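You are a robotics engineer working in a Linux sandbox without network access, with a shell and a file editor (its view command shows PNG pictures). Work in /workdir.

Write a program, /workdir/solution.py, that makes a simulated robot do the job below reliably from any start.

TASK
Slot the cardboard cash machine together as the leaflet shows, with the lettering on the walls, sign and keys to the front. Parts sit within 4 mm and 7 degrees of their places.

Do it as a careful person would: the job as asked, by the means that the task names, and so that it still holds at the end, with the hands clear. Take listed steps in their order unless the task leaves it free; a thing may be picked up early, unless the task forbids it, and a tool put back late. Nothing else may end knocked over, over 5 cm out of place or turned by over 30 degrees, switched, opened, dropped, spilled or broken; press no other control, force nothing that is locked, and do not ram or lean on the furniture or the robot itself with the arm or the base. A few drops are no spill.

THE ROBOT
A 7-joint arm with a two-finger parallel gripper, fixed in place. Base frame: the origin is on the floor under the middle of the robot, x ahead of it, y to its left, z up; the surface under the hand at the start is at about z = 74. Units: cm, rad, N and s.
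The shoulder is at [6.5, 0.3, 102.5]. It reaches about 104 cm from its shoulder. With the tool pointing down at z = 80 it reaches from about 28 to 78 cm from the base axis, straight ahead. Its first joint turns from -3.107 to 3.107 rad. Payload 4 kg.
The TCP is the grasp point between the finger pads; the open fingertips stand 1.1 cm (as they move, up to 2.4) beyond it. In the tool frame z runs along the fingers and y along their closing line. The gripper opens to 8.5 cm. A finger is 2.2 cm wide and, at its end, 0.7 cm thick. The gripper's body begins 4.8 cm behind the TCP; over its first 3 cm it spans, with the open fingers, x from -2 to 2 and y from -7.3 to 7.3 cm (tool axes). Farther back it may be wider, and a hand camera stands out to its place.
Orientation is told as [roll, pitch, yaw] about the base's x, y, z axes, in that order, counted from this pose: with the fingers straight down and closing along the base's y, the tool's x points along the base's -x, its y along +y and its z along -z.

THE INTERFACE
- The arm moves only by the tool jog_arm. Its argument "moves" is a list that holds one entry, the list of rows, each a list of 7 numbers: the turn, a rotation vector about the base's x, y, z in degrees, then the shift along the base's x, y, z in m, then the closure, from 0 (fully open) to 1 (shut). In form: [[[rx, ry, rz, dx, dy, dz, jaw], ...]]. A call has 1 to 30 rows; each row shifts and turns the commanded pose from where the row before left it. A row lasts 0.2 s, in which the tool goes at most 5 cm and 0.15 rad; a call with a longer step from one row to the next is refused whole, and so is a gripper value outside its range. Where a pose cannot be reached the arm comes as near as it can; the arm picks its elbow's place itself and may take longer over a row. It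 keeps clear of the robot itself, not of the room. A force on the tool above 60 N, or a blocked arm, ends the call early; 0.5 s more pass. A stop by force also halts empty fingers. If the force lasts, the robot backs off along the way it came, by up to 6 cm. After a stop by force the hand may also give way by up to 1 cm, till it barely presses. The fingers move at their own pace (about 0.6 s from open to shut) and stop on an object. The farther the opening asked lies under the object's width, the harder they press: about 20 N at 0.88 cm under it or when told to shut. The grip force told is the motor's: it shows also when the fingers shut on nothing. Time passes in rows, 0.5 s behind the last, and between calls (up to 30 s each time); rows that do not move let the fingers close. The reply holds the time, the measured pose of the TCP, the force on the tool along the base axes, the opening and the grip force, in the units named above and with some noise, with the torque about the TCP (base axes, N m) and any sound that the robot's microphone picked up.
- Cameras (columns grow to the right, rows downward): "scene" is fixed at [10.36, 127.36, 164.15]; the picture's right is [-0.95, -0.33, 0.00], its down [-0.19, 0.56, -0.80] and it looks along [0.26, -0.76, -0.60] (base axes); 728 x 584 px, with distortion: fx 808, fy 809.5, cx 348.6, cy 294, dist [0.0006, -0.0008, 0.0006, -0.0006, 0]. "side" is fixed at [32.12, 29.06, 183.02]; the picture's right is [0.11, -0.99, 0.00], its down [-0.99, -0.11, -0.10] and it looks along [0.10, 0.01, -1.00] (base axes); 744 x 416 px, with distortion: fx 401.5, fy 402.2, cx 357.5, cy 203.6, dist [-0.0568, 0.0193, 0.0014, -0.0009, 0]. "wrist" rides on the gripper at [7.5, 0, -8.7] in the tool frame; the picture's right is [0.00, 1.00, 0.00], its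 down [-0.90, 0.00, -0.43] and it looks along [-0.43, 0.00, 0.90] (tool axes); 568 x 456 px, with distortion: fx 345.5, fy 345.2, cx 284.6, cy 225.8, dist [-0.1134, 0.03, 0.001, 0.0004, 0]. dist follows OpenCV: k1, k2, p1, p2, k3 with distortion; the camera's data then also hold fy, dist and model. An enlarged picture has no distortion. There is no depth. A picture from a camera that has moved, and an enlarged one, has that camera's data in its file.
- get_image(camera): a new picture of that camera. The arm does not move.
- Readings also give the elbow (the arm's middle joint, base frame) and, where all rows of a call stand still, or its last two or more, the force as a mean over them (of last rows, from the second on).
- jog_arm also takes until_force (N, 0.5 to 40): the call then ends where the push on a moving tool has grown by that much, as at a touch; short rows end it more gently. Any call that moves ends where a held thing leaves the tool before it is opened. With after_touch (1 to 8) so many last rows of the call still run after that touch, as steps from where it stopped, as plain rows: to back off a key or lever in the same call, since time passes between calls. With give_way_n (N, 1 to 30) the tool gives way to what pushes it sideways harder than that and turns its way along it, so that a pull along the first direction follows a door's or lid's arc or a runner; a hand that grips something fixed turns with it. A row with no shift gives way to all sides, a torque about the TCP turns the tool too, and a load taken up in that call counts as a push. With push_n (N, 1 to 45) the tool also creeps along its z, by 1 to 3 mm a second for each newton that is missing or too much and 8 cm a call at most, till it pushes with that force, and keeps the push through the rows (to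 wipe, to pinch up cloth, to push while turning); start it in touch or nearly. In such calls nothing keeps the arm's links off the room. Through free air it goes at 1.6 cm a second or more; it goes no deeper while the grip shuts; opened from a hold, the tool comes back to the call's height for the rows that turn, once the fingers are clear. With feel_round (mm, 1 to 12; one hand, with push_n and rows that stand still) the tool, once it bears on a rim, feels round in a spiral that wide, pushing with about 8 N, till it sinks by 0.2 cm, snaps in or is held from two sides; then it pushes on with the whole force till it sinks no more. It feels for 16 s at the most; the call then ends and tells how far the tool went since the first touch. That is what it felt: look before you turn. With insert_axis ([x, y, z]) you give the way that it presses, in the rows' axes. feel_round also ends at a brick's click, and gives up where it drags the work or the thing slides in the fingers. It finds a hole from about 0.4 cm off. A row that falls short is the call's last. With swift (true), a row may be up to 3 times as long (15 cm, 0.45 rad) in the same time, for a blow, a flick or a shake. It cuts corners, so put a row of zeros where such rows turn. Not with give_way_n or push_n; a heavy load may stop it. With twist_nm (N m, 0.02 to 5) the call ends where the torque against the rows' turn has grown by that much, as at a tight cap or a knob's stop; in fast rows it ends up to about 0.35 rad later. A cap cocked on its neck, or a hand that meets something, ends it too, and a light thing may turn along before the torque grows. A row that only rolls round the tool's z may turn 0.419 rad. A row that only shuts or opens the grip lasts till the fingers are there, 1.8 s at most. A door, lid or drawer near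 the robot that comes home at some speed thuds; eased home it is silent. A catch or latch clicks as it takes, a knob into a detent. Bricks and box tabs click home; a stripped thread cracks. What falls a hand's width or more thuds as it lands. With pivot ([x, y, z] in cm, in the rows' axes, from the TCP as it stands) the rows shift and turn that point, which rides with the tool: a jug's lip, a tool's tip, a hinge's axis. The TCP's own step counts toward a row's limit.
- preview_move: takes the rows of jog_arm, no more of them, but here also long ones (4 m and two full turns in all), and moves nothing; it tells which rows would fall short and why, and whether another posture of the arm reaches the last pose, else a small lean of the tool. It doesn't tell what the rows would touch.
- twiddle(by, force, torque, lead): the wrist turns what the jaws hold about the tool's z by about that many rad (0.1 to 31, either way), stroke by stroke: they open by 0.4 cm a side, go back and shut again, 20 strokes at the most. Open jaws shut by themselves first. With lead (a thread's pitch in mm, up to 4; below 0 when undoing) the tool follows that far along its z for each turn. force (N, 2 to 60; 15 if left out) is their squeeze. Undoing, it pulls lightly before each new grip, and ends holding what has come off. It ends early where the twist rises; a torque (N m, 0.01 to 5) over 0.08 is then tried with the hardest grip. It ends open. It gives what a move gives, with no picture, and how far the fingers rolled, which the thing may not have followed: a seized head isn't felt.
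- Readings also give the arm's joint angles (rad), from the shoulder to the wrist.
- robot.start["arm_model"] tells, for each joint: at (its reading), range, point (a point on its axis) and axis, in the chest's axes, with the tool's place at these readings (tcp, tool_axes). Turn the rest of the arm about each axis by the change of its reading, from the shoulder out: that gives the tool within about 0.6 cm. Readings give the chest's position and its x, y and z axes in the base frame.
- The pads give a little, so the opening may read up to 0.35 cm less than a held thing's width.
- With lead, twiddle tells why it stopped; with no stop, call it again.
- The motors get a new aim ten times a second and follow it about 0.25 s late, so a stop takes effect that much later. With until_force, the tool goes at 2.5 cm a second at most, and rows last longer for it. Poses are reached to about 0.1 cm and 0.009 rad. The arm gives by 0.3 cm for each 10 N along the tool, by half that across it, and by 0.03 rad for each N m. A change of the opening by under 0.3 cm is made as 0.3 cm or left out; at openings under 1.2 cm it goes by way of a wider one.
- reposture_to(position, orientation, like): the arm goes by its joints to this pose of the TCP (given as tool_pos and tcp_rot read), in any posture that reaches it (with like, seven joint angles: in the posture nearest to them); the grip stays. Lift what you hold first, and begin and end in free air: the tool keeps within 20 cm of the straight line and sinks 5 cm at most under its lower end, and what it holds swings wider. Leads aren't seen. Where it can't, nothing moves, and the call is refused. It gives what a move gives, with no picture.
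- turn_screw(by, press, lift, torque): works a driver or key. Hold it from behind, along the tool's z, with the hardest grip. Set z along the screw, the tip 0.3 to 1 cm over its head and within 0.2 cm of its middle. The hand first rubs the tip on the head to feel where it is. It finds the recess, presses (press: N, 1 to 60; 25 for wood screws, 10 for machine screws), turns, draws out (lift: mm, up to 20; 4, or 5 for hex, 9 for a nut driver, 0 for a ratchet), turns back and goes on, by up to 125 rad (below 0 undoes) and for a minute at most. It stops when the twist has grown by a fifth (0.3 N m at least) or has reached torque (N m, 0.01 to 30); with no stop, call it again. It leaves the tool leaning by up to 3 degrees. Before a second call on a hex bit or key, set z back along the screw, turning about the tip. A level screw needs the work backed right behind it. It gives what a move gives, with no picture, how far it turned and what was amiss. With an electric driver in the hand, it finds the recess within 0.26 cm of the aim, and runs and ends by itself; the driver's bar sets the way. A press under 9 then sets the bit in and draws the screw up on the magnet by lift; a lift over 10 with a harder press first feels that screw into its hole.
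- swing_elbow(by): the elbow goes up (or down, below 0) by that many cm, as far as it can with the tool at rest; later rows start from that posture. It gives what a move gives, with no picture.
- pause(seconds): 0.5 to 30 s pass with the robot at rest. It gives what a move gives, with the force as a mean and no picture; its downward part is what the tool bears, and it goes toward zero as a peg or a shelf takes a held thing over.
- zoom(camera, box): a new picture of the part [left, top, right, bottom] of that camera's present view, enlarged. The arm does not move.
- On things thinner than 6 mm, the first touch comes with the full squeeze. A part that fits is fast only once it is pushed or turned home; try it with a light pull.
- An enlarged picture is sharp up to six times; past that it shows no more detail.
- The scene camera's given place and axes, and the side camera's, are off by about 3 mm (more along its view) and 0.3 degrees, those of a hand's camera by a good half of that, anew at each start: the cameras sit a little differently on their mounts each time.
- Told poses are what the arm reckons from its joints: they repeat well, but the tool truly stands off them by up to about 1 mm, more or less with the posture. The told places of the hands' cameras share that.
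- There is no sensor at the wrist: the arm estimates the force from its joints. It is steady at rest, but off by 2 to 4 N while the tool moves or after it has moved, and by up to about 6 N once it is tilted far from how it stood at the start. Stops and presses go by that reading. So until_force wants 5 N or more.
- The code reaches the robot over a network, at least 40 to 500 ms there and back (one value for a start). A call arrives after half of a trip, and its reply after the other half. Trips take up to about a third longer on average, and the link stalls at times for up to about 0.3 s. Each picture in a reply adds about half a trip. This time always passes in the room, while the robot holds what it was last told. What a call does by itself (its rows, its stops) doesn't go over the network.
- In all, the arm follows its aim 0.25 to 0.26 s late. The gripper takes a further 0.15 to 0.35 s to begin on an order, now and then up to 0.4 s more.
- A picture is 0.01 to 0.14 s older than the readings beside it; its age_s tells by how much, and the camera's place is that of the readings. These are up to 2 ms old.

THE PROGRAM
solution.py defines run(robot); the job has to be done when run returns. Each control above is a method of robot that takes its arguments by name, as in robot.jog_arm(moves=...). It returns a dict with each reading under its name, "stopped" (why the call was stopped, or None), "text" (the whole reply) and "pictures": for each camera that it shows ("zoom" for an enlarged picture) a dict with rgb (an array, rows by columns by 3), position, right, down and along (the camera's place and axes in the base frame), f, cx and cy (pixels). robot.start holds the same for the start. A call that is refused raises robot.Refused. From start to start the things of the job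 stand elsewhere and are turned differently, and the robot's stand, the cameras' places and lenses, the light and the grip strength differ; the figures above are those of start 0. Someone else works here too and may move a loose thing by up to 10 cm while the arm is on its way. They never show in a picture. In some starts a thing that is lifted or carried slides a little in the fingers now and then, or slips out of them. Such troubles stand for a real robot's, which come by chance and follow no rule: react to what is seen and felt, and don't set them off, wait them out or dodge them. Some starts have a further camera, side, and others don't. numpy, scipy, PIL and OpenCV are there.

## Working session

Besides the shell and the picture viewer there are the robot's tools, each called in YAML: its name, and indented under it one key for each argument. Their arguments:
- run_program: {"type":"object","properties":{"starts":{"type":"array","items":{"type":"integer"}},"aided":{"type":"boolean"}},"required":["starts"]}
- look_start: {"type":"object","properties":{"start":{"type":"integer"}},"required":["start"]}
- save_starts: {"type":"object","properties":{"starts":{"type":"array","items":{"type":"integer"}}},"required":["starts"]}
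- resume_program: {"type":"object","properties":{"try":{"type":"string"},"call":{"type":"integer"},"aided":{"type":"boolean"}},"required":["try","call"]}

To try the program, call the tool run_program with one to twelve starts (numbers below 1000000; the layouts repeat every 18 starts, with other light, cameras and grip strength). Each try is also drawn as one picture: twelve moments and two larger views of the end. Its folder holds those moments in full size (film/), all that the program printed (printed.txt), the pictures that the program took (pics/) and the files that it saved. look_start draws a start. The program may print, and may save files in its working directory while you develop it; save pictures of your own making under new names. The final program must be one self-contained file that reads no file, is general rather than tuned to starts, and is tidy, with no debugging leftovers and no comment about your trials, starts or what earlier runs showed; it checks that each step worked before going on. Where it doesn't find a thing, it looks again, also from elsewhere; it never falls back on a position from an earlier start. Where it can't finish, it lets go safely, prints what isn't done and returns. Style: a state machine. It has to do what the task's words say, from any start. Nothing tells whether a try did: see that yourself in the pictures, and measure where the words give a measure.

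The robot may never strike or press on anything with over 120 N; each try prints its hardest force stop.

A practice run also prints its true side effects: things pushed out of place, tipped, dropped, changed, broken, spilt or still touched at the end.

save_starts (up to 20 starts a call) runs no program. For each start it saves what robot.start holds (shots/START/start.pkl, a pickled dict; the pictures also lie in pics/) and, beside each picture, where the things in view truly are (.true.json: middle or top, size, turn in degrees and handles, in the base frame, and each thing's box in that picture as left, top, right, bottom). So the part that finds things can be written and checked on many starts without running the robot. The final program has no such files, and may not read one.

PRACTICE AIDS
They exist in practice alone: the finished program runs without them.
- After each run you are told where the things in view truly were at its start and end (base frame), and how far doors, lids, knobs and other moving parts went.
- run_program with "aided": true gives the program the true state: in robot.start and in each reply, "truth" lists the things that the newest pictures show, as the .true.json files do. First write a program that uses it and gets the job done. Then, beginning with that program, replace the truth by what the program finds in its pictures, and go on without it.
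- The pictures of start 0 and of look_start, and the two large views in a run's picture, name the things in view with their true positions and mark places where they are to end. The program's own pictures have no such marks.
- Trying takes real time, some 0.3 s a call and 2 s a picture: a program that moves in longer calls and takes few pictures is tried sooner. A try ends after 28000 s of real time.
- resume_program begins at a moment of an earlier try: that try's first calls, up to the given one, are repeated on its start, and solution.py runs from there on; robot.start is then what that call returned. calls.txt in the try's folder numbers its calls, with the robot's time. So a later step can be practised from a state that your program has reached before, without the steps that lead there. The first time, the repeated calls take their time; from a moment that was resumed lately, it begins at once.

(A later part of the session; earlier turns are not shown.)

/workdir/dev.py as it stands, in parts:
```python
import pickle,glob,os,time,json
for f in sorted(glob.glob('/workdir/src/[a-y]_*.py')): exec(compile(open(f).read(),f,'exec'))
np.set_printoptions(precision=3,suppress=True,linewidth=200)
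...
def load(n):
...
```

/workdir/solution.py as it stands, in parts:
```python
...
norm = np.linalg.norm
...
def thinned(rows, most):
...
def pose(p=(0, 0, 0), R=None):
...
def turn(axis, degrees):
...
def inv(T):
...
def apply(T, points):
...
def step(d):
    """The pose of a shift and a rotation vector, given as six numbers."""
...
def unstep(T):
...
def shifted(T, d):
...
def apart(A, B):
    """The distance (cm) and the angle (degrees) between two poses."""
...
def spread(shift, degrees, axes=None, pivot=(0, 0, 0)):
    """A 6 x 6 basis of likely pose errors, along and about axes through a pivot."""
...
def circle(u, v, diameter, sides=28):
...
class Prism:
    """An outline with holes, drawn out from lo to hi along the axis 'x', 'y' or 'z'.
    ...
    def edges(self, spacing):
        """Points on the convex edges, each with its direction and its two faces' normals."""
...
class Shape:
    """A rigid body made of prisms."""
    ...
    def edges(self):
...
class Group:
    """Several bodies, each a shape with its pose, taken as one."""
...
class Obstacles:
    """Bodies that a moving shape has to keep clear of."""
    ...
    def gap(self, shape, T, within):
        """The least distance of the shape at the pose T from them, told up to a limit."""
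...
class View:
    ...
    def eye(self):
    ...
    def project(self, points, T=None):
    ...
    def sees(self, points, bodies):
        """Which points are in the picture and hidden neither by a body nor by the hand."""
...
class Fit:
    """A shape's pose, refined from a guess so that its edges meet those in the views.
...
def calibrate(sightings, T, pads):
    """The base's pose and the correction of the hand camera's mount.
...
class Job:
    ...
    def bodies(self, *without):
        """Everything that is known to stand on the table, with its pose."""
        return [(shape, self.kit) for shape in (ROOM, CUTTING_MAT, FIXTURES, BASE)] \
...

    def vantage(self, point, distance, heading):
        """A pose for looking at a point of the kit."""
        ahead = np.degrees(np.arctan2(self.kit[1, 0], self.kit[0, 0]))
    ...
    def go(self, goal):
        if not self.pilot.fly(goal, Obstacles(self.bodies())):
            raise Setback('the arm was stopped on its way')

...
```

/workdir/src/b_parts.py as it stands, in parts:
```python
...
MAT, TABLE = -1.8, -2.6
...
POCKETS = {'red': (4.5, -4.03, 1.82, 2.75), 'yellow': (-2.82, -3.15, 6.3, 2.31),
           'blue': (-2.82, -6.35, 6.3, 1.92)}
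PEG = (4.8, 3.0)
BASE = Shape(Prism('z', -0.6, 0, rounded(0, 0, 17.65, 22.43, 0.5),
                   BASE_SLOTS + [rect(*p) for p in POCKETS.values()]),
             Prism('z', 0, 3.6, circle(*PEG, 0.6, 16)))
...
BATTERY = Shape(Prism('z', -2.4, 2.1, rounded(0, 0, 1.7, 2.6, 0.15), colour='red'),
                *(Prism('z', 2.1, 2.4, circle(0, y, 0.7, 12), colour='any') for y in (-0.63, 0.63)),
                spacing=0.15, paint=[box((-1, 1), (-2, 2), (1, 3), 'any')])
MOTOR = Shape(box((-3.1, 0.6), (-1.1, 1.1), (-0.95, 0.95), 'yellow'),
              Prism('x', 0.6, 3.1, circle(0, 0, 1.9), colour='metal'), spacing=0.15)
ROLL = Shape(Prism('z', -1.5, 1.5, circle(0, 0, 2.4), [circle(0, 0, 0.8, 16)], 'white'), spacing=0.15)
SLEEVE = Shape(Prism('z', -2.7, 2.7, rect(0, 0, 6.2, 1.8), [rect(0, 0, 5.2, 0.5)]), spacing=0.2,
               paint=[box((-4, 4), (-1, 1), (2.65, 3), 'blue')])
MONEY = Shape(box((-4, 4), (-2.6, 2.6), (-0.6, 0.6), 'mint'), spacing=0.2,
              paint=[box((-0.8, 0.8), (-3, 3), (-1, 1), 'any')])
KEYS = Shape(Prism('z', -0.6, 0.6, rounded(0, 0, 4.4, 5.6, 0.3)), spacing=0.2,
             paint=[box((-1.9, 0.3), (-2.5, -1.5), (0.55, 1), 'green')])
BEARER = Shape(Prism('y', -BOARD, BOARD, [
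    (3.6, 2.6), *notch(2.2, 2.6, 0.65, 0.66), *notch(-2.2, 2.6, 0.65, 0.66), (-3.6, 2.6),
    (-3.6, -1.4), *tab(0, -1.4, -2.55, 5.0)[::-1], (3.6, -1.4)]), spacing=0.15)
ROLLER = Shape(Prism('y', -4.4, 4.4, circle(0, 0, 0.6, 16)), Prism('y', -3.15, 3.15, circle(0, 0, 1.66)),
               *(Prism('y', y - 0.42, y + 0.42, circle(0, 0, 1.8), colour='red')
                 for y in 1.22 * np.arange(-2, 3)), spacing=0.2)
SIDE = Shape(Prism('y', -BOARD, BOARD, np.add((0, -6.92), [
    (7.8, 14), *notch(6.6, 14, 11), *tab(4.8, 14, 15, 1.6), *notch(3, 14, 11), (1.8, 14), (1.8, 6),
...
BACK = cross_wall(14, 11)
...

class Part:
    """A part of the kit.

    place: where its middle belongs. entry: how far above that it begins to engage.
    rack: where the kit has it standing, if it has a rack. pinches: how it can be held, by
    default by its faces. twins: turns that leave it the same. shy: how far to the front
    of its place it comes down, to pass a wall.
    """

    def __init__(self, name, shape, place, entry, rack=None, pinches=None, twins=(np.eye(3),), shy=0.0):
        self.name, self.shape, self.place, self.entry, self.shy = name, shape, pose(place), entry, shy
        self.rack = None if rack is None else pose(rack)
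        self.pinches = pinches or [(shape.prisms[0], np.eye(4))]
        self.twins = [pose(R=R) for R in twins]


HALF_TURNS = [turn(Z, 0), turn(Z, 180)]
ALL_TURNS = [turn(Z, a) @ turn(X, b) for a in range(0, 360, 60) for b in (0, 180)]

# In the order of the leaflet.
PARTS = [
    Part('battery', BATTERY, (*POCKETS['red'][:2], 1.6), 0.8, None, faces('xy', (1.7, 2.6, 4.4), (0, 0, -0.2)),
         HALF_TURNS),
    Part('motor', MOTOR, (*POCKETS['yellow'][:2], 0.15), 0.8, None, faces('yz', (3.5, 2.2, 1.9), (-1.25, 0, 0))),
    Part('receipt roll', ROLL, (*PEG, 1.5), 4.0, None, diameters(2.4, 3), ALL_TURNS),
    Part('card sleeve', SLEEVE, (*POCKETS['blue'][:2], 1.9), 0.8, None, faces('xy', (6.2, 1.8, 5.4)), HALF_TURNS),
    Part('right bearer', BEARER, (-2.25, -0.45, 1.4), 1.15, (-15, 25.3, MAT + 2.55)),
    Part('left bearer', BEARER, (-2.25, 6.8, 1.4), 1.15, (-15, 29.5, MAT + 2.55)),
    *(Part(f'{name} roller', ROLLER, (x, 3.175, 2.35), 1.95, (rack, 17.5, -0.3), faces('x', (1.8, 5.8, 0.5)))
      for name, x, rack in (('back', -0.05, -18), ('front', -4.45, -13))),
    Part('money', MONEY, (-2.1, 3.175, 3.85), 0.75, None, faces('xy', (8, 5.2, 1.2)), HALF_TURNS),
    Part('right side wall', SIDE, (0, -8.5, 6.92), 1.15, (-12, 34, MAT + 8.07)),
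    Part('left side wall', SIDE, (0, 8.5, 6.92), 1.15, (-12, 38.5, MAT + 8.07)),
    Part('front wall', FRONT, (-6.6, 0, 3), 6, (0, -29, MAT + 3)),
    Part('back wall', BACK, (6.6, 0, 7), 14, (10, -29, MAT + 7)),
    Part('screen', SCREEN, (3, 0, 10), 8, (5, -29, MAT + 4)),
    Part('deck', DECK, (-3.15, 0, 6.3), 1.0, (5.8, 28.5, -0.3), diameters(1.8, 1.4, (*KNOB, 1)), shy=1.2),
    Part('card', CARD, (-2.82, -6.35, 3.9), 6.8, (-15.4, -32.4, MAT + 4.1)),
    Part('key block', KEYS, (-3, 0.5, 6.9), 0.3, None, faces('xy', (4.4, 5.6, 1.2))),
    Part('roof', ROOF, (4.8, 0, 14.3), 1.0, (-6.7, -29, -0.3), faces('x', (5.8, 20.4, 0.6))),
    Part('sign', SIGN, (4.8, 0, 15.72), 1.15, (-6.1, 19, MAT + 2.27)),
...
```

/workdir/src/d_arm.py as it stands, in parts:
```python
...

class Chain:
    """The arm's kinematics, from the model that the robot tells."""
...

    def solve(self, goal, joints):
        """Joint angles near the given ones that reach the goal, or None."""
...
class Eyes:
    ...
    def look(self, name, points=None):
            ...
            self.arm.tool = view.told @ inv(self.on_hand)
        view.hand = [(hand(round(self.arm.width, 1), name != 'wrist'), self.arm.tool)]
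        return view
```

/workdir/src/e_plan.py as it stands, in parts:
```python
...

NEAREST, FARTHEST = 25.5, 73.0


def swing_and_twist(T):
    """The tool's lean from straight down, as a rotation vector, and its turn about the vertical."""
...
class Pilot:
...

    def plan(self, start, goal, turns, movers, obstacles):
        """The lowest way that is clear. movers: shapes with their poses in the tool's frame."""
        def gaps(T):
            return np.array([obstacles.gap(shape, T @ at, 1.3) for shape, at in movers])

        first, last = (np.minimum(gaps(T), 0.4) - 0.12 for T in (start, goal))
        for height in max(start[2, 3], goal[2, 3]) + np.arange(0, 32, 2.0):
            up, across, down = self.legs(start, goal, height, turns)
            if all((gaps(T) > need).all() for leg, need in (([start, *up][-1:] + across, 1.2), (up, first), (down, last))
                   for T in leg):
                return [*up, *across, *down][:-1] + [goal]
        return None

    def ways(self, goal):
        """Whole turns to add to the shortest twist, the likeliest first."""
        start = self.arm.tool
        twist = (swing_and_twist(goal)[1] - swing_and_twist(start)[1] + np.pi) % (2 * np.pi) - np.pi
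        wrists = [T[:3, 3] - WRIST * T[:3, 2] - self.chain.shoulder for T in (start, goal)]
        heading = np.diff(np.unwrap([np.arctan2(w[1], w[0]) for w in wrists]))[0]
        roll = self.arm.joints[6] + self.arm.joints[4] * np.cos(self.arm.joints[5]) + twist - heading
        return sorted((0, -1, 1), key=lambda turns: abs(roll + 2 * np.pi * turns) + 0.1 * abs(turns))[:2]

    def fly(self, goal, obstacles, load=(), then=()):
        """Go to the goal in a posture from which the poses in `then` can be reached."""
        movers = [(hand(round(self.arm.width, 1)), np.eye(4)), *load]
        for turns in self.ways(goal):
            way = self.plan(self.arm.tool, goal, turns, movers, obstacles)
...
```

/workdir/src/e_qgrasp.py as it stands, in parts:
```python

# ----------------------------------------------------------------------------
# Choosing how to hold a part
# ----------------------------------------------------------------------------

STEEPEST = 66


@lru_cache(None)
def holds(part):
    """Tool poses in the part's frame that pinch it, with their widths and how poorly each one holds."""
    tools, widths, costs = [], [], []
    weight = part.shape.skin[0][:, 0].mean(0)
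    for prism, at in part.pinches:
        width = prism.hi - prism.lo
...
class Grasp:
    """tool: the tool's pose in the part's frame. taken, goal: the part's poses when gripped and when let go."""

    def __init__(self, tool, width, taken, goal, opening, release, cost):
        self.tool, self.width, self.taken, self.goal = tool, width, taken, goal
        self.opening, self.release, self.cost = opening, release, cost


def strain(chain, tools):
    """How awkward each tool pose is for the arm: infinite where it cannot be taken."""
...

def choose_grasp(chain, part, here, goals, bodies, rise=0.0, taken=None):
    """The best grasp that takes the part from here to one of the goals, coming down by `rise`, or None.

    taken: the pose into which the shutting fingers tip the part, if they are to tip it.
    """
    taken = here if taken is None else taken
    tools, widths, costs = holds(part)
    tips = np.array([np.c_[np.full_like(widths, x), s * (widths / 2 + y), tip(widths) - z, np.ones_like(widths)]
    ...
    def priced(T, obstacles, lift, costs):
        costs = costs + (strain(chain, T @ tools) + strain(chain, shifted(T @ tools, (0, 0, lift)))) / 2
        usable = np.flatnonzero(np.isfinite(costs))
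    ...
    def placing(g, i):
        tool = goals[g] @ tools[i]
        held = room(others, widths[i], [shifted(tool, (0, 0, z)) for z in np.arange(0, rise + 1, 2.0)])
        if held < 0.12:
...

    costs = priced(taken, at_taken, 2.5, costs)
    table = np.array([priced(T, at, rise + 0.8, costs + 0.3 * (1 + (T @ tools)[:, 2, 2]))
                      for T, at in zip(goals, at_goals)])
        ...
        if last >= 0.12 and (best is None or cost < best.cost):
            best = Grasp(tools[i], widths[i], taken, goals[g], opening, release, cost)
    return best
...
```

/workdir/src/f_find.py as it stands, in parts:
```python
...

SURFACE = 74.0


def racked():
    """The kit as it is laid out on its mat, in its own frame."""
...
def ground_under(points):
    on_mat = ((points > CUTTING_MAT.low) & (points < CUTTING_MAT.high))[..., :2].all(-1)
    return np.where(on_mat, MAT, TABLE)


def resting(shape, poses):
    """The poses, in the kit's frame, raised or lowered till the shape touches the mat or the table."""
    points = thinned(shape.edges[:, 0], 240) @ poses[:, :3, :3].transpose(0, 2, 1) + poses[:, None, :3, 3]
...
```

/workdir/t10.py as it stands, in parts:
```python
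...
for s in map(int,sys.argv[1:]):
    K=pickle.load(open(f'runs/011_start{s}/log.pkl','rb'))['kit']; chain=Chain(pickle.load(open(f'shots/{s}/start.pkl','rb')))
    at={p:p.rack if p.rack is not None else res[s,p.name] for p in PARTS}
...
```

```bash
cd /workdir && python - <<'E'
s=open('src/b_parts.py').read()
i=s.index('class Part:'); j=s.index('# ----------------------------------------------------------------------------\n# The hand')
s=s[:i]+'''class Part:
    """A part of the kit.

    place: where its middle belongs. entry: how far above that it begins to engage.
    play: how far it may be off along x and y and still go in. hosts: the parts that take it.
    rack: where the kit has it standing, if it has a rack. pinches: how it can be held, by
    default by its faces. twins: turns that leave it the same. shy: how far to the front
    of its place it comes down, to pass a wall. detour: a way in that spares the arm's reach.
    """

    def __init__(self, name, shape, place, entry, play, hosts=(), rack=None, pinches=None,
                 twins=(np.eye(3),), shy=0.0, detour=None):
        self.name, self.shape, self.place, self.play, self.hosts = name, shape, pose(place), play, hosts
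        self.rack = None if rack is None else pose(rack)
        self.pinches = pinches or [(shape.prisms[0], np.eye(4))]
        self.twins, self.shy = [pose(R=R) for R in twins], shy
        self.ways = [np.array([*way, (0, 0, 0)], float) for way in ([(0, 0, entry)], detour) if way]


HALF_TURNS = [turn(Z, 0), turn(Z, 180)]
ALL_TURNS = [turn(Z, a) @ turn(X, b) for a in range(0, 360, 60) for b in (0, 180)]
BEARERS, SIDES = ('right bearer', 'left bearer'), ('right side wall', 'left side wall')

# In the order of the leaflet.
PARTS = [
    Part('battery', BATTERY, (*POCKETS['red'][:2], 1.6), 0.8, (0.08, 0.08),
         pinches=faces('xy', (1.7, 2.6, 4.4), (0, 0, -0.2)), twins=HALF_TURNS),
    Part('motor', MOTOR, (*POCKETS['yellow'][:2], 0.15), 0.8, (0.08, 0.08),
         pinches=faces('yz', (3.5, 2.2, 1.9), (-1.25, 0, 0))),
    Part('receipt roll', ROLL, (*PEG, 1.5), 4.0, (0.2, 0.2), pinches=diameters(2.4, 3), twins=ALL_TURNS),
    Part('card sleeve', SLEEVE, (*POCKETS['blue'][:2], 1.9), 0.8, (0.08, 0.08),
         pinches=faces('xy', (6.2, 1.8, 5.4)), twins=HALF_TURNS),
    *(Part(name, BEARER, (-2.25, y, 1.4), 1.15, (0.18, 0.07), rack=(-15, rack, MAT + 2.55))
      for name, y, rack in zip(BEARERS, (-0.45, 6.8), (25.3, 29.5))),
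    *(Part(f'{name} roller', ROLLER, (x, 3.175, 2.35), 1.95, (0.15, 0.12), BEARERS, (rack, 17.5, -0.3),
           faces('x', (1.8, 5.8, 0.5))) for name, x, rack in (('back', -0.05, -18), ('front', -4.45, -13))),
    Part('money', MONEY, (-2.1, 3.175, 3.85), 0.75, (0.15, 0.15), pinches=faces('xy', (8, 5.2, 1.2)),
         twins=HALF_TURNS),
    *(Part(name, SIDE, (0, y, 6.92), 1.15, (0.18, 0.07), rack=(-12, rack, MAT + 8.07))
      for name, y, rack in zip(SIDES, (-8.5, 8.5), (34, 38.5))),
    Part('front wall', FRONT, (-6.6, 0, 3), 6, (0.15, 0.15), SIDES, (0, -29, MAT + 3)),
    Part('back wall', BACK, (6.6, 0, 7), 14, (0.15, 0.15), SIDES, (10, -29, MAT + 7),
         detour=[(-2.4, 0, 15), (-2.4, 0, 12), (0, 0, 5.5)]),
    Part('screen', SCREEN, (3, 0, 10), 8, (0.15, 0.15), SIDES, (5, -29, MAT + 4)),
    Part('deck', DECK, (-3.15, 0, 6.3), 1.0, (0.15, 0.09), SIDES, (5.8, 28.5, -0.3),
         diameters(1.8, 1.4, (*KNOB, 1)), shy=1.0),
    Part('card', CARD, (-2.82, -6.35, 3.9), 6.8, (0.12, 0.11), ('deck',), (-15.4, -32.4, MAT + 4.1)),
    Part('key block', KEYS, (-3, 0.5, 6.9), 0.3, (0.08, 0.08), ('deck',), pinches=faces('xy', (4.4, 5.6, 1.2))),
    Part('roof', ROOF, (4.8, 0, 14.3), 1.0, (0.18, 0.09), SIDES, (-6.7, -29, -0.3), faces('x', (5.8, 20.4, 0.6))),
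    Part('sign', SIGN, (4.8, 0, 15.72), 1.15, (0.07, 0.18), ('roof',), (-6.1, 19, MAT + 2.27)),
]


'''+s[j:]
open('src/b_parts.py','w').write(s)

s=open('src/e_qgrasp.py').read()
s=s.replace('''    """tool: the tool's pose in the part's frame. taken, goal: the part's poses when gripped and when let go."""

    def __init__(self, tool, width, taken, goal, opening, release, cost):
        self.tool, self.width, self.taken, self.goal = tool, width, taken, goal
''','''    """tool: the tool's pose in the part's frame. taken, goal: the part's poses when gripped and when let go.

    way: the part's offsets from the goal as it goes in. opening, release: the openings before and after.
    """

    def __init__(self, tool, width, taken, goal, way, opening, release, cost):
        self.tool, self.width, self.taken, self.goal, self.way = tool, width, taken, goal, way
''')
s=s.replace('''goals, bodies, rise=0.0, taken=None):
    """The best grasp that takes the part from here to one of the goals, coming down by `rise`, or None.

    taken: the pose into which the shutting fingers tip the part, if they are to tip it.
    """
    taken = here if taken is None else taken
''','''taken, goals, way, bodies):
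    """The best grasp that takes the part from here along a way into one of the goals, or None."""
''')
s=s.replace("strain(chain, shifted(T @ tools, (0, 0, lift)))","strain(chain, shifted(T @ tools, lift))")
s=s.replace("[shifted(tool, (0, 0, z)) for z in np.arange(0, rise + 1, 2.0)]","[shifted(tool, along(way, z)) for z in np.arange(0, way[0, 2] + 1, 2.0)]")
s=s.replace("at_taken, 2.5, costs)","at_taken, 2.5 * Z, costs)").replace("priced(T, at, rise + 0.8, costs","priced(T, at, way[0] + HOVER * Z, costs")
s=s.replace("goals[g], opening, release, cost)","goals[g], way, opening, release, cost)")
s=s.replace('''STEEPEST = 66
''','''STEEPEST = 66
HOVER = 1.2
''')
s=s.replace('''def strain(''','''def along(way, height):
    """The offset at a height of a way that leads down."""
    return np.r_[[np.interp(height, way[::-1, 2], way[::-1, i]) for i in (0, 1)], height]


def strain(''')
open('src/e_qgrasp.py','w').write(s)

s=open('src/d_arm.py').read()
s=s.replace('''    def solve(self, goal, joints):''','''    def limbs(self, joints):
        """The arm's links as bodies, from the stand to the wrist."""
        points = self.forward(joints)[1]
        ends = [self.shoulder - 40 * Z, self.shoulder, points[3], points[5]]
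        return [(limb(round(norm(b - a))), pose(a, Rotation.align_vectors([b - a], [Z])[0].as_matrix()))
                for a, b in zip(ends, ends[1:])]

    def solve(self, goal, joints):''')
s=s.replace('''class Chain:''','''@lru_cache(None)
def limb(length):
    return Shape(Prism('z', -5, length + 5, circle(0, 0, 12, 8)))


class Chain:''')
s=s.replace('''name != 'wrist'), self.arm.tool)]
''','''name != 'wrist'), self.arm.tool)]
        if name != 'wrist':
            view.hand += self.arm.chain.limbs(self.arm.joints)
''')
open('src/d_arm.py','w').write(s)

s=open('src/e_plan.py').read()
i=s.index('    def plan('); j=s.index('    def ways(')
s=s[:i]+'''    def plan(self, start, goal, turns, movers, obstacles):
        """The lowest way that is clear. movers: shapes with their poses in the tool's frame."""
        def gaps(T):
            return np.array([obstacles.gap(shape, T @ at, 1.6) for shape, at in movers])

        def hanging(T):
            return T[2, 3] - min(apply(T @ at, shape.corners)[:, 2].min() for shape, at in movers)

        first, last = (np.minimum(gaps(T), 0.4) - 0.12 for T in (start, goal))
        lowest = max(start[2, 3], goal[2, 3])
        if norm((goal - start)[:2, 3]) > 4:
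            lowest = max(lowest, CRUISE + max(hanging(start), hanging(goal)))
        for height in lowest + np.arange(0, 32, 2.0):
            up, across, down = self.legs(start, goal, height, turns)
            legs = (([start, *up][-1:] + across, 1.5), (up, first), (down, last))
            if all((gaps(T) > need).all() for leg, need in legs for T in leg):
                return [*up, *up[-1:], *across, *across[-1:], *down][:-1] + [goal]
        return None

'''+s[j:]
s=s.replace("NEAREST, FARTHEST = 25.5, 73.0\n","NEAREST, FARTHEST = 25.5, 73.0\nSURFACE = 74.0\nCRUISE = SURFACE + 8.5\n")
s=s.replace('''    def fly(self, goal, obstacles, load=(), then=()):
        """Go to the goal in a posture from which the poses in `then` can be reached."""
        movers = [(hand(round(self.arm.width, 1)), np.eye(4)), *load]
''','''    def fly(self, goal, obstacles, movers, then=()):
        """Go to the goal in a posture from which the poses in `then` can be reached."""
''')
open('src/e_plan.py','w').write(s)
s=open('src/f_find.py').read()
s=s.replace("SURFACE = 74.0\n\n\n","")
s=s.replace('''    on_mat = ((points > CUTTING_MAT.low) & (points < CUTTING_MAT.high))[..., :2].all(-1)
    return np.where(on_mat, MAT, TABLE)
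''','''    over = [((points > shape.low) & (points < shape.high))[..., :2].all(-1) for shape in (BASE, CUTTING_MAT)]
    return np.select(over, (0.0, MAT), TABLE)
''').replace("touches the mat or the table","touches the base, the mat or the table")
open('src/f_find.py','w').write(s)
E
cat > src/g_job.py <<'E'


# ----------------------------------------------------------------------------
# What is known of the work
# ----------------------------------------------------------------------------

class Bench:
    """The kit's pose, and each part's pose in the kit's frame, kept up to date by looking."""

    def __init__(self, arm, eyes):
        self.arm, self.eyes = arm, eyes
        self.kit = None
        self.at = {p: p.rack for p in PARTS if p.rack is not None}
        self.fitted = []

    def bodies(self, *without, kit=None):
        """Everything that is known to stand on the table, with its pose."""
        kit = self.kit if kit is None else kit
        return [(shape, kit) for shape in (ROOM, CUTTING_MAT, FIXTURES, BASE)] \
            + [(p.shape, kit @ T) for p, T in self.at.items() if p not in without]

    def unracked(self):
        return [p for p, T in self.at.items() if p not in self.fitted and T is not p.rack]

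    def set_scene_camera(self, views):
        fit = Fit(Group(racked()), self.kit, spread(0.4, 0.3, pivot=apply(inv(self.kit), views[0].eye)),
                  views, most=500)
        self.eyes.mounts['scene'] = inv(views[0].told) @ self.kit @ inv(fit.T) @ views[0].T

    def find(self, parts, views):
        """Search the views for parts whose poses are not known."""
        tints = [Tints(view, self.kit, self.bodies()) for view in views]
        for part in parts:
            T = search(part, tints, self.kit, self.bodies())
            if T is not None:
                self.at[part] = levelled(part.shape, inv(self.kit) @ T)

    def check_loose(self, view, without):
        """Forget the loose parts that the view shows to be gone from their places."""
        tints = Tints(view, self.kit, self.bodies())
        for part in self.unracked():
            T, others = self.kit @ self.at[part], self.bodies(part)
            points = apply(T, thinned(part.shape.edges[:, 0], 60))
            if part is not without and view.sees(points, others).mean() > 0.8:
                fit = Fit(part.shape, T, spread(0.15, 2), [view], others, 120)
                if likeness(part.shape, fit, [tints]) < 0.45:
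                    del self.at[part]

    def sight(self, part, view):
        """The part's pose as a close view shows it, or None if it is not there."""
        shape, T, others = part.shape, self.kit @ self.at[part], self.bodies(part)
        axes, upright = T[:3, :3].T @ self.kit[:3, :3], np.abs(self.at[part][2, :3]).max() > 0.9999
        if self.at[part] is part.rack:
            bases = [spread((0.25, 0.25, 0.06), (0.5, 0.2, 0.8))]
        else:
            bases = [spread((s, s, 0.06 if upright else 0.15), (0.2, 0.2, 8 * s) if upright else 8 * s, axes)
                     for s in (0.4, 0.15)]
        for basis in bases:
            fit = Fit(shape, T, basis, [view], others)
            T = fit.T
        return T if likeness(shape, fit, [Tints(view, self.kit, others)]) > 0.5 else None

    def close_up(self, part, T):
        """Views of a part near its place, and the pose of the kit that they show there."""
        point = part.place[:3, 3] + part.shape.low[2] * Z
        points = np.vstack([apply(T, part.shape.corners),
                            apply(self.kit, point + 4 * np.vstack([X, -X, Y, -Y]) + part.ways[0][0])])
        wrist, scene = (self.eyes.look(name, points) for name in ('wrist', 'scene'))
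        firm = [p for p in self.fitted if p.rack is not None and p.shape not in (ROLLER, CARD)]
        frame = Group([(BASE, np.eye(4)), *((p.shape, p.place) for p in firm)])
        others = [(p.shape, self.kit @ at) for p, at in self.at.items() if p not in (*firm, part)]
        others.append((part.shape, T))
        fit = Fit(frame, self.kit, spread((0.15, 0.15, 0.08), (0.08, 0.08, 0.15), pivot=point), [wrist], others, 500)
        if fit.support < 0.5:
            raise Setback('the machine is not where it was')
        aside = Fit(frame, fit.T, spread(0.2, 0.1, pivot=point), [scene], others, 500)
        scene.T = fit.T @ inv(aside.T) @ scene.T
        return [wrist, scene] if aside.support > 0.6 and aside.count > 60 else [wrist], fit.T

    def seat(self, part, T, views, kit):
        """The kit's pose as it would be if the parts that take this one sat just in their places."""
        hosts = [p for p in self.fitted if p.name in part.hosts]
        if not hosts:
            return kit
        fit = Fit(Group((p.shape, p.place) for p in hosts), kit,
                  spread((0.05, 0.07, 0.03), (0.05, 0.05, 0.2), pivot=part.place[:3, 3]), views,
                  [*self.bodies(part, *hosts, kit=kit)[3:], (part.shape, T)], 400)
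        return fit.T if fit.support > 0.5 else kit


def levelled(shape, T):
    """The pose made exact, if the shape lies nearly flat on what is under it."""
    k = np.abs(T[2, :3]).argmax()
    up = T[:3, k] * np.sign(T[2, k])
    flat = T @ np.eye(4)
    flat[:3, :3] = Rotation.align_vectors([Z], [up])[0].as_matrix() @ T[:3, :3]
    flat = resting(shape, flat[None])[0]
    return flat if up[2] > np.cos(np.radians(7)) and abs(flat[2, 3] - T[2, 3]) < 0.3 else T


def misplaced(part, T):
    """How far a pose in the kit's frame is from the part's place, as a share of what is allowed."""
    shift, _ = apart(part.place, T)
    axis = {ROLL: 2, ROLLER: 1}.get(part.shape)
    angle = min(apart(part.place @ twin, T)[1] for twin in part.twins) if axis is None \
        else np.degrees(np.arccos(min(1, abs(T[axis, axis]))))
    return max(shift / 0.4, angle / 7)


# ----------------------------------------------------------------------------
# The job, as a state machine: each state does one step and names the next
# ----------------------------------------------------------------------------

PECKS = [(0, 0), (0, 1), (0, -1), (1, 0), (-1, 0), (1, 1), (-1, -1), (1, -1), (-1, 1),
         (0, 2), (0, -2), (2, 0), (-2, 0), (1, 2), (-1, -2), (-1, 2), (1, -2), (2, 1), (-2, -1), (2, -1), (-2, 1)]


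class Job:
    def __init__(self, robot):
        self.robot, self.arm = robot, Arm(robot)
        self.eyes, self.pilot = Eyes(robot, self.arm), Pilot(self.arm)
        self.bench = Bench(self.arm, self.eyes)
        self.part = self.grasp = self.held = self.goal = None
        self.staging, self.setbacks, self.pecks = False, 0, []

    def run(self, state):
        while state:
            try:
                state = state()
            except (Setback, self.robot.Refused) as trouble:
                print(f'{self.part.name if self.part else "survey"}: {trouble}')
                self.setbacks += 1
                state = self.recover if self.setbacks < 10 else None

    # Moving

    def vantage(self, point, distance, heading=180):
        """A pose for looking at a point of the kit."""
        kit = self.bench.kit
        ahead = np.degrees(np.arctan2(kit[1, 0], kit[0, 0]))
        return self.pilot.vantage(apply(kit, point), distance, ahead + heading, self.eyes.on_hand)

    def holding(self):
        return self.held is not None and self.arm.width > max(self.grasp.width - 0.45, 0.12)

    def check_hold(self):
        if not self.holding():
            raise Setback('it has slipped out of the fingers')

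    def fly(self, goal, opening=OPEN, then=()):
        if self.held is None:
            self.arm.set_jaw(opening)
            movers = [(hand(round(opening, 1)), np.eye(4))]
        else:
            movers = [(hand(self.grasp.width), np.eye(4)), (self.part.shape, self.held)]
        if not self.pilot.fly(goal, Obstacles(self.bench.bodies()), movers, then):
            raise Setback('the arm was stopped on its way')

    def backed_off(self, tool, T):
        """The tool's pose drawn back until its fingers are clear of the part at the pose T."""
        part = Obstacles([(self.part.shape, T)])
        poses = [tool @ pose((0, 0, -back)) for back in np.arange(1.0, 10, 0.5)]
        return next((P for P in poses if room(part, 0, [P]) >= 0.5), poses[-1]) @ pose((0, 0, -1.2))

    def foot(self):
        """The middle of the held part's underside when it is at its goal, in its own frame."""
        low = apply(pose(R=self.goal[:3, :3]), self.part.shape.corners)[:, 2].min()
        return self.goal[:3, :3].T @ (low * Z)

    def offset(self):
        """Where the held part's foot is, counted from its goal."""
        return apply(self.arm.tool @ self.held, self.foot()) - apply(self.goal, self.foot())

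    def steer(self, offsets, **options):
        """Take the held part's foot through offsets from its goal. A slight turn is left as it is."""
        now = self.arm.tool @ self.held
        R = self.goal[:3, :3] if apart(now, self.goal)[1] > 0.3 else now[:3, :3]
        origin = apply(self.goal, self.foot()) - R @ self.foot()
        free = self.arm.move(*(pose(origin + d, R) @ inv(self.held) for d in offsets), **options)
        self.check_hold()
        return free

    # Finding the work

    def survey(self):
        """Find the kit, and learn how the cameras truly sit."""
        bench, eyes = self.bench, self.eyes
        scene = eyes.look('scene') if self.setbacks else eyes.lenses['scene']
        fit = find_kit(scene)
        if fit.support < 0.6:
            raise Setback('the kit is not to be seen')
        bench.kit = pose(np.r_[fit.T[:2, 3], SURFACE - TABLE], turn(Z, np.degrees(unstep(fit.T)[5])))
        if self.arm.joints[1] < -0.3 or abs(self.arm.joints[2]) > 0.9:
            self.arm.reposture(self.vantage((-8, -15, 0), 40))
        sightings, pads = [], []
        for heading in (-90, 90, 180):
            self.fly(self.vantage((0, 0, 0), 27, heading))
            view = eyes.look('wrist', apply(bench.kit, BASE.corners))
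            sightings.append((view, Fit(BASE, bench.kit, spread(0.6, 0.7), [view], most=500)))
        for prism in PADS.prisms:
            view = eyes.look('wrist', apply(self.arm.tool, Shape(prism).corners))
            view.hand = []
            basis = spread(0.3, 0.3, pivot=eyes.on_hand[:3, 3])
            pads.append((view, Fit(PADS, self.arm.tool, basis, [view]), self.arm.tool))
        if min(fit.support for _, fit in sightings) < 0.6:
            raise Setback('the base is not clearly seen')
        bench.kit, eyes.mounts['wrist'] = calibrate(sightings, bench.kit, pads)
        bench.set_scene_camera([scene])
        return self.choose

    def choose(self):
        """Take up the next part of the leaflet."""
        left = [p for p in PARTS if p not in self.bench.fitted]
        if not left:
            return self.finish
        if left[0] is not self.part:
            self.part, self.setbacks = left[0], 0
        return self.plan if all(p in self.bench.at for p in left) else self.scan

    def scan(self):
        """Look along the table for the parts that are missing, further afield each time."""
        bench, views = self.bench, []
        for x, distance in ((-18, 31), (-4, 44), (-26, 44)):
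            missing = [p for p in PARTS if p not in bench.at]
            if not missing:
                break
            stops = np.linspace(8, -42, 5) if x == -18 else np.linspace(-48, 42, 6)
            here = apply(inv(bench.kit), self.arm.tool[:3, 3])[1]
            for i, y in enumerate(stops if abs(here - stops[0]) < abs(here - stops[-1]) else stops[::-1]):
                self.fly(self.vantage((x, y, MAT), distance))
                views.append(self.eyes.look('wrist'))
                if i in (0, len(stops) - 1):
                    far = stops[np.argsort(-abs(stops - y))[[0, len(stops) // 2]]]
                    views.append(self.eyes.look('scene', apply(bench.kit, [(x + u, v + w, 0) for u in (-9, 9)
                                                                           for v in far for w in (-5, 5)])))
            bench.find(missing, views)
        if self.part not in bench.at:
            raise Setback('it is nowhere to be seen')
        return self.plan

    # Taking a part

    def plan(self):
        """Choose a grasp that serves at the part's place too; failing that, one to set it down anew."""
        part, bench, chain = self.part, self.bench, self.arm.chain
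        here, bodies = bench.kit @ bench.at[part], bench.bodies(part)
        places = [bench.kit @ part.place @ twin for twin in part.twins]
        takes = [here] + [tipped(chain, part, here)] * (bench.at[part] is part.rack and part.shape in (SIDE, BACK))
        best, least = None, np.inf
        for extra, (way, taken) in enumerate((w, t) for w in part.ways for t in takes):
            grasp = choose_grasp(chain, part, here, taken, places, way @ bench.kit[:3, :3].T, bodies)
            if grasp and grasp.cost + 0.3 * extra < least:
                best, least = grasp, grasp.cost + 0.3 * extra
            if least < 1.6:
                break
        self.staging, self.grasp = best is None, best or self.regrasp(here, places, bodies)
        return self.approach

    def regrasp(self, here, places, bodies):
        """A grasp that sets the part down on a free spot from which it can be fitted."""
        part, kit, chain = self.part, self.bench.kit, self.arm.chain
        spots = grid(CUTTING_MAT.low + 4, CUTTING_MAT.high - 4, 1.0, MAT + 1)
        spot = spots[Obstacles(bodies[2:]).gaps(apply(kit, spots), 12.0).argmax()]
        lying = min(ATTITUDES, key=lambda R: norm(R[2] - here[2, :3]))
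        for R in (np.eye(3), lying):
            for heading in range(0, 360, 45):
                stage = kit @ resting(part.shape, pose(spot, turn(Z, heading) @ R)[None])[0]
                if choose_grasp(chain, part, stage, stage, places, part.ways[0] @ kit[:3, :3].T, bodies):
                    grasp = choose_grasp(chain, part, here, here, [stage], np.array([0.5 * Z, 0 * Z]), bodies)
                    if grasp:
                        return grasp
        raise Setback('there is no way to take hold of it')

    def approach(self):
        """Bring the open hand before the part, and see that all is as it was."""
        part, bench, grasp = self.part, self.bench, self.grasp
        here, tool = bench.kit @ bench.at[part], grasp.taken @ grasp.tool
        before = self.backed_off(tool, here)
        self.fly(self.arm.chain.within_reach(before, NEAREST - 0.5, FARTHEST + 0.2), grasp.opening,
                 [tool, shifted(tool, 2.5 * Z)])
        seen = bench.sight(part, self.eyes.look('wrist', apply(here, 1.15 * part.shape.corners)))
        loose = [p for p in bench.unracked() if p is not part]
        if loose:
            corners = np.vstack([apply(bench.kit @ bench.at[p], 1.3 * p.shape.corners) for p in loose])
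            bench.check_loose(self.eyes.look('scene', corners), part)
        if seen is None:
            del bench.at[part]
        if seen is None or any(p not in bench.at for p in loose):
            raise Setback('something has been moved')
        shift, angle = apart(here, seen)
        if shift > 0.6 or angle > 6:
            bench.at[part] = inv(bench.kit) @ seen
            raise Setback('it has been shifted')
        grasp.taken = seen @ inv(here) @ grasp.taken
        return self.grip

    def grip(self):
        """Go in with care, shut the fingers, and check the width between them."""
        arm, grasp = self.arm, self.grasp
        tool = grasp.taken @ grasp.tool
        back = -apply(inv(tool), arm.tool[:3, 3])[2]
        arm.move(tool @ pose((0, 0, 0.4 - back)))
        for goal in (tool @ pose((0, 0, -0.5)), tool):
            arm.move(goal, stride=0.45, until_force=7)
            if apart(arm.tool, goal)[0] > 0.35:
                raise Setback('the hand met something on its way in')
        arm.grip(0)
        if not -0.4 < arm.width - grasp.width < 0.25 or arm.width < 0.12:
            raise Setback('the fingers did not shut on it as they should')
        off = unstep(inv(tool) @ arm.tool) * (1, 0, 1, 0, 1, 0)
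        self.held, self.goal, self.pecks = inv(grasp.tool @ step(off)), grasp.goal, list(PECKS)
        self.came_from = self.bench.at.pop(self.part)
        return self.carry

    def carry(self):
        """Lift the part out and bring it above its goal."""
        arm, grasp = self.arm, self.grasp
        up = grasp.taken[:3, 2] if self.came_from is self.part.rack else Z
        arm.move(shifted(arm.tool, 1.8 * up), stride=0.9)
        self.check_hold()
        tool = self.goal @ inv(self.held)
        hover = grasp.way[0] + HOVER * Z - self.part.shy * self.bench.kit[:3, 0]
        self.fly(shifted(tool, hover), then=[shifted(tool, d) for d in grasp.way])
        self.check_hold()
        return self.insert if self.staging else self.align

    # Fitting it

    def align(self):
        """See how the part sits in the fingers and where its seat is."""
        part, bench, arm = self.part, self.bench, self.arm
        views, kit = bench.close_up(part, arm.tool @ self.held)
        T, hand_in_part = arm.tool @ self.held, inv(self.held)
        bodies = bench.bodies(kit=kit)[3:]
        axes, middle = hand_in_part[:3, :3], apply(hand_in_part, (0, 0, tip(self.grasp.width) - 0.8))
        loose = 1.0 if part.shape in (ROLL, DECK, ROLLER) else 0.25
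        slid = Fit(part.shape, T, spread((0.45, 0.05, 0.45), (2 * loose, 5, 2 * loose), axes, middle), views, bodies)
        shift, angle = apart(T, slid.T)
        fit = Fit(part.shape, slid.T if shift > 0.2 or angle > 2 else T,
                  spread((0.1, 0.03, 0.08), (loose, 1, loose), axes, middle), views, bodies, 400)
        if fit.support < 0.5:
            raise Setback('it is not in the fingers as it was taken')
        self.held = inv(arm.tool) @ fit.T
        seat = bench.seat(part, fit.T, views, kit)
        self.goal = pose(apply(seat, part.place[:3, 3]), (seat @ inv(bench.kit) @ self.grasp.goal)[:3, :3])
        if part.shape in (ROLL, ROLLER):
            axis = 2 if part.shape is ROLL else 1
            lean = Rotation.align_vectors([self.goal[:3, axis]], [fit.T[:3, axis]])[0].as_matrix()
            self.goal[:3, :3] = lean @ fit.T[:3, :3]
        return self.align_again if shift > 0.6 or angle > 4 else self.insert

    def align_again(self):
        """Set right a part that has slid in the fingers, and look once more."""
        if not self.pecks:
            raise Setback('it keeps sliding in the fingers')
        self.pecks.pop()
        self.steer([np.r_[self.offset()[:2], max(self.offset()[2], self.grasp.way[0, 2] + HOVER)]], stride=1)
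        return self.align

    def line_up(self, aim, height):
        """Come down to just above a height, with the foot on its way."""
        target = along(self.grasp.way, height) + aim
        for _ in range(4):
            now = self.offset()
            if norm((now - target)[:2]) < 0.035 and abs(now[2] - height - 0.25) < 0.15:
                break
            over = [target + (0.25 + max(0.35, (now[2] - height - 0.25) / 2)) * Z]
            self.steer(over + [target + 0.25 * Z], stride=0.5)

    def press(self, aim, height):
        """Lower the part along its way until it bears on something. Tells how high above its goal it is."""
        way, now = self.grasp.way, self.offset()[2]
        while True:
            heights = [now]
            while heights[-1] > -0.2 and len(heights) < 16:
                heights.append(heights[-1] - (0.15 if heights[-1] > height - 0.6 or heights[-1] < 0.7 else 0.3))
            self.steer([along(way, z) + aim for z in heights[1:]], until_force=6)
            now = self.offset()[2]
            if now > heights[-1] + 0.15 or heights[-1] <= -0.2:
                return now

    def insert(self):
        """Line the part up and lower it. Where it catches, try a little to each side."""
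        entry = height = self.grasp.way[0, 2]
        while self.pecks:
            aim = self.bench.kit[:3, :3] @ np.r_[np.multiply(self.pecks.pop(0), self.part.play), 0]
            self.line_up(aim, height)
            stuck = self.press(aim, height)
            if stuck < min(0.25, 0.55 * entry) or self.staging:
                return self.release
            height = entry if stuck > entry - 0.6 else stuck
            if len(self.pecks) % 4 == 0:
                self.steer([np.r_[self.offset()[:2], height + 0.5]])
                if height == entry:
                    self.pecks.insert(0, (0, 0))
                    self.pecks.pop()
                    return self.align
        raise Setback('it does not go in')

    def release(self):
        """Let go of the part and draw the hand back."""
        arm, T = self.arm, self.arm.tool @ self.held
        arm.move(shifted(arm.tool, 0.12 * Z))
        arm.grip(self.grasp.release)
        self.held = None
        self.bench.at[self.part] = inv(self.bench.kit) @ T
        arm.move(self.backed_off(arm.tool, T), stride=1.5)
        return self.plan if self.staging else self.verify

    def verify(self):
        """See that the part sits in its place."""
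        part, bench = self.part, self.bench
        views, kit = bench.close_up(part, bench.kit @ bench.at[part])
        fit = Fit(part.shape, kit @ bench.at[part], spread(0.15, 1.5), views, bench.bodies(part, kit=kit)[3:])
        if fit.support < 0.45:
            del bench.at[part]
            raise Setback('it is not where it was let go')
        bench.at[part] = inv(kit) @ fit.T
        if misplaced(part, bench.at[part]) > 0.8:
            raise Setback('it does not sit in its place')
        bench.fitted.append(part)
        return self.choose

    def recover(self):
        """After a setback: get the hand clear, and take the part up afresh."""
        arm = self.arm
        if self.bench.kit is None or self.part is None:
            return self.survey
        if self.holding():
            return None
        if self.held is None and arm.jaw == 1:
            arm.grip(self.grasp.opening)
        self.held = None
        arm.move(arm.tool @ pose((0, 0, -4)), stride=1.5)
        return self.choose

    def finish(self):
        self.fly(self.vantage((0, 0, 8), 38))
        return None
E
cat > hooks.py <<'E'
import pickle,time,io,base64,zlib,traceback,builtins
np.set_printoptions(precision=2,suppress=True,linewidth=200,floatmode='fixed')
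def show(T):
    d=unstep(T); return np.r_[d[:3],np.degrees(d[3:])]
LOG=dict(calls=0,views=[],fits=[],label='',t0=time.time(),states=[],sim=0,brief=[])
_f=open('dev.txt','w',buffering=1)
def log(*a): builtins.print(*a,file=_f)
def print(*a): builtins.print(*a); log('!!',*a)
JOB=[None]
def hook(robot):
    def wrap(name):
        f=getattr(robot,name)
        def g(**k):
            t=time.time(); LOG['calls']+=name!='preview_move' or COUNT_PREVIEW
            try: r=f(**k)
            except robot.Refused as e: log('   REFUSED',name,e); raise
            if 'tool_pos' in r:
                LOG['sim']=r['t']; j=JOB[0]; off=''
                if j is not None and j.held is not None and j.goal is not None:
                    j.arm.note(r); off=f"off {j.bench.kit[:3,:3].T@j.offset()} rot {np.degrees(j.bench.kit[:3,:3].T@Rotation.from_matrix((j.arm.tool@j.held@inv(j.goal))[:3,:3]).as_rotvec())}"
                log(f"   {LOG['calls']} {name[:3]}",len(k['moves'][0]) if 'moves' in k else '',*[f'{x[:2]}={k[x]}' for x in k if x not in('moves','position','orientation','like')],'t',r['t'],off or r['tool_pos'],'F',r['contact_force'],'w',r['gripper_width'],*(('q',np.round(r['joint angles'],1).tolist()) if len(k.get('moves',[[0]*9])[0])>8 and 'until_force' not in k else ()),f'{time.time()-t:.0f}s',r['stopped'] or '',*[f'{x}:{r[x]}' for x in r if x not in KEYS0])
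            elif name=='preview_move' and 'fall' in r['text']: log('   preview',len(k['moves'][0]),r['text'][:300])
            return r
        setattr(robot,name,g)
    for n in ('jog_arm','reposture_to','preview_move','zoom','get_image','swing_elbow','pause'): wrap(n)
COUNT_PREVIEW=True
KEYS0={'stopped','text','t','tool_pos','tcp_rot','contact_force','torque','gripper_width','grip_force','joint angles','elbow','chest position','chest axes','pictures',"joints allow a turn about the tool's z of",'mean force'}
_look=Eyes.look
def look(self,name,points=None):
    v=_look(self,name,points); v.call=LOG['calls']
    LOG['views'].append(dict(call=v.call,name=name,T=v.T,tool=self.arm.tool,width=self.arm.width,joints=self.arm.joints,label=LOG['label'])); return v
Eyes.look=look
SHAPES={id(v):k for k,v in list(globals().items()) if isinstance(v,Shape)}
_fit=Fit.__init__
def fit(self,shape,guess,basis,views,*a,**k):
    _fit(self,shape,guess,basis,views,*a,**k); n=SHAPES.get(id(shape),'group'); calls=[getattr(v,'call',0) for v in views]
    if not LOG.get('quiet'):
        log('     fit',n,calls,show(inv(guess)@self.T),f'{self.support:.2f}',self.count,'sd',norm(self.doubt[:3],axis=1))
        LOG['fits'].append(dict(name=n,guess=guess,basis=basis,T=self.T,calls=calls,viewT=[v.T for v in views],label=LOG['label'],support=self.support,matches=[(getattr(m[0],'call',0),m[0].project(apply(self.T,m[1])).astype(np.float32),m[4].astype(np.float32)) for m in self.matches]))
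Fit.__init__=fit
def quiet(name,tell=None):
    f=globals()[name]
    def g(*a,**k):
        LOG['quiet']=True; t=time.time()
        try: r=f(*a,**k)
        finally: LOG['quiet']=False
        if tell: log('    ',name,tell(r,*a),f'{time.time()-t:.0f}s')
        return r
    globals()[name]=g
quiet('find_kit'); quiet('search',lambda r,p,t,kit,b:(p.name,None if r is None else show(inv(kit)@r)))
quiet('choose_grasp',lambda g,*a:g and f"c{g.cost:.2f} w{g.width} o{g.opening:.1f} r{g.release:.1f} tcp{g.tool[:3,3]} z{g.tool[:3,2]} cam{g.tool[:3,0]}")
_like=likeness
def likeness(shape,fit,tints):
    r=_like(shape,fit,tints)
    if not LOG.get('quiet'): log(f'     like {r:.2f}')
    return r
class P(pickle.Pickler):
    def persistent_id(self,o):
        if isinstance(o,Part): return ('part',o.name)
        if o is JOB[0].robot: return ('robot',0)
        if isinstance(o,np.ndarray):
            if o.size>20000: return ('none',0)
            for p in PARTS:
                if o is p.rack: return ('rack',p.name)
        if isinstance(o,type) and globals().get(o.__name__) is o and o.__name__ in('Job','Arm','Eyes','Pilot','Bench','Chain','View','Grasp'): return ('class',o.__name__)
def snapshot(j):
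    b=io.BytesIO(); P(b,protocol=2).dump(j); return zlib.compress(b.getvalue())
def restore(data,robot):
    PART={p.name:p for p in PARTS}
    class U(pickle.Unpickler):
        def persistent_load(self,i): return {'part':lambda:PART[i[1]],'robot':lambda:robot,'none':lambda:None,'rack':lambda:PART[i[1]].rack,'class':lambda:globals()[i[1]]}[i[0]]()
    return U(io.BytesIO(zlib.decompress(data))).load()
class Halt(BaseException): pass
def trace(name):
    f=getattr(Job,name)
    def g(self):
        JOB[0]=self; LOG['label']=f'{self.part.name if self.part else ""}:{name}'
        if name=='choose' and len(self.bench.fitted)>=LOG.get('upto',99): raise Halt
        if time.time()-LOG['t0']>LOG.get('limit',1e9): raise Halt
        log(f"== {LOG['label']} call {LOG['calls']} real {time.time()-LOG['t0']:.0f}")
        try: LOG['states'].append((LOG['calls'],LOG['label'],snapshot(self)))
        except Exception as e: log('snapshot failed',e)
        if name=='choose': dump()
        r=f(self)
        if name=='verify': log('     seated',self.part.name,show(inv(self.part.place)@self.bench.at[self.part]))
        return r
    setattr(Job,name,g)
for n in [n for n in 'survey choose scan plan approach grip carry align align_again insert release verify recover finish set_down put_back inspect give_up'.split() if hasattr(Job,n)]: trace(n)
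def dump(**k): pickle.dump({**LOG,**k},open('log.pkl','wb'))
def run(robot):
    hook(robot); LOG.update(OPTIONS)
    if 'state' in OPTIONS:
        j=restore(base64.b64decode(OPTIONS['state']),robot); state=getattr(j,OPTIONS['at']); LOG['calls']=OPTIONS['call']; LOG['state']=None
    else: j=Job(robot); state=j.survey
    JOB[0]=j
    try: j.run(state)
    except Halt: pass
    except Exception: print(traceback.format_exc()[-900:])
    finally: dump(kit=j.bench.kit,mounts=j.eyes.mounts)
    builtins.print('fitted',len(j.bench.fitted),'sim',LOG['sim'],'real',round(time.time()-LOG['t0']))
E
cat > build.py <<'E'
import glob,sys,pickle,base64
# build.py            -> final;  build.py dev [upto=N] [limit=S] [from=RUN:label[:nth]]
src=''.join(open(f).read() for f in sorted(glob.glob('/workdir/src/[a-y]_*.py')))
if sys.argv[1:2]==['dev']:
    o={}
    for a in sys.argv[2:]:
        k,v=a.split('=')
        if k=='from':
            run,label,*n=v.split('/'); L=pickle.load(open(glob.glob(f'/workdir/runs/{run}')[0]+'/log.pkl','rb'))
            call,label,data=[s for s in L['states'] if s[1]==label][int(n[0]) if n else 0]
            o.update(state=base64.b64encode(data).decode(),at=label.split(':')[1],call=call); print('resume',run,'call',call)
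        elif k=='tail': o['tail']=v
        else: o[k]=int(v)
    src+='\n\nOPTIONS='+repr(o)+'\n'+open('/workdir/hooks.py').read()+(open(o['tail']).read() if 'tail' in o else '')
else: src+=open('/workdir/src/z_run.py').read()
open('/workdir/solution.py','w').write(src)
compile(src,'solution.py','exec'); print(len(src.splitlines()),'lines')
E
head -30 runs/011_start0/calls.txt | cut -c1-150; python build.py dev upto=4 limit=500
```

```text
1 9.5 s reposture_to
2 9.7 s preview_move
3 13.2 s jog_arm
4 13.3 s zoom
5 13.5 s preview_move
6 19.0 s jog_arm
7 19.1 s zoom
8 19.3 s preview_move
9 22.4 s jog_arm
10 22.5 s zoom
11 22.6 s zoom
12 22.8 s zoom
13 23.0 s preview_move
14 24.7 s jog_arm
15 24.8 s get_image
16 24.9 s preview_move
17 27.0 s jog_arm
18 27.0 s get_image
19 27.1 s preview_move
20 28.9 s jog_arm
21 29.0 s get_image
22 29.1 s zoom
23 29.2 s zoom
24 29.3 s zoom
1838 lines
```

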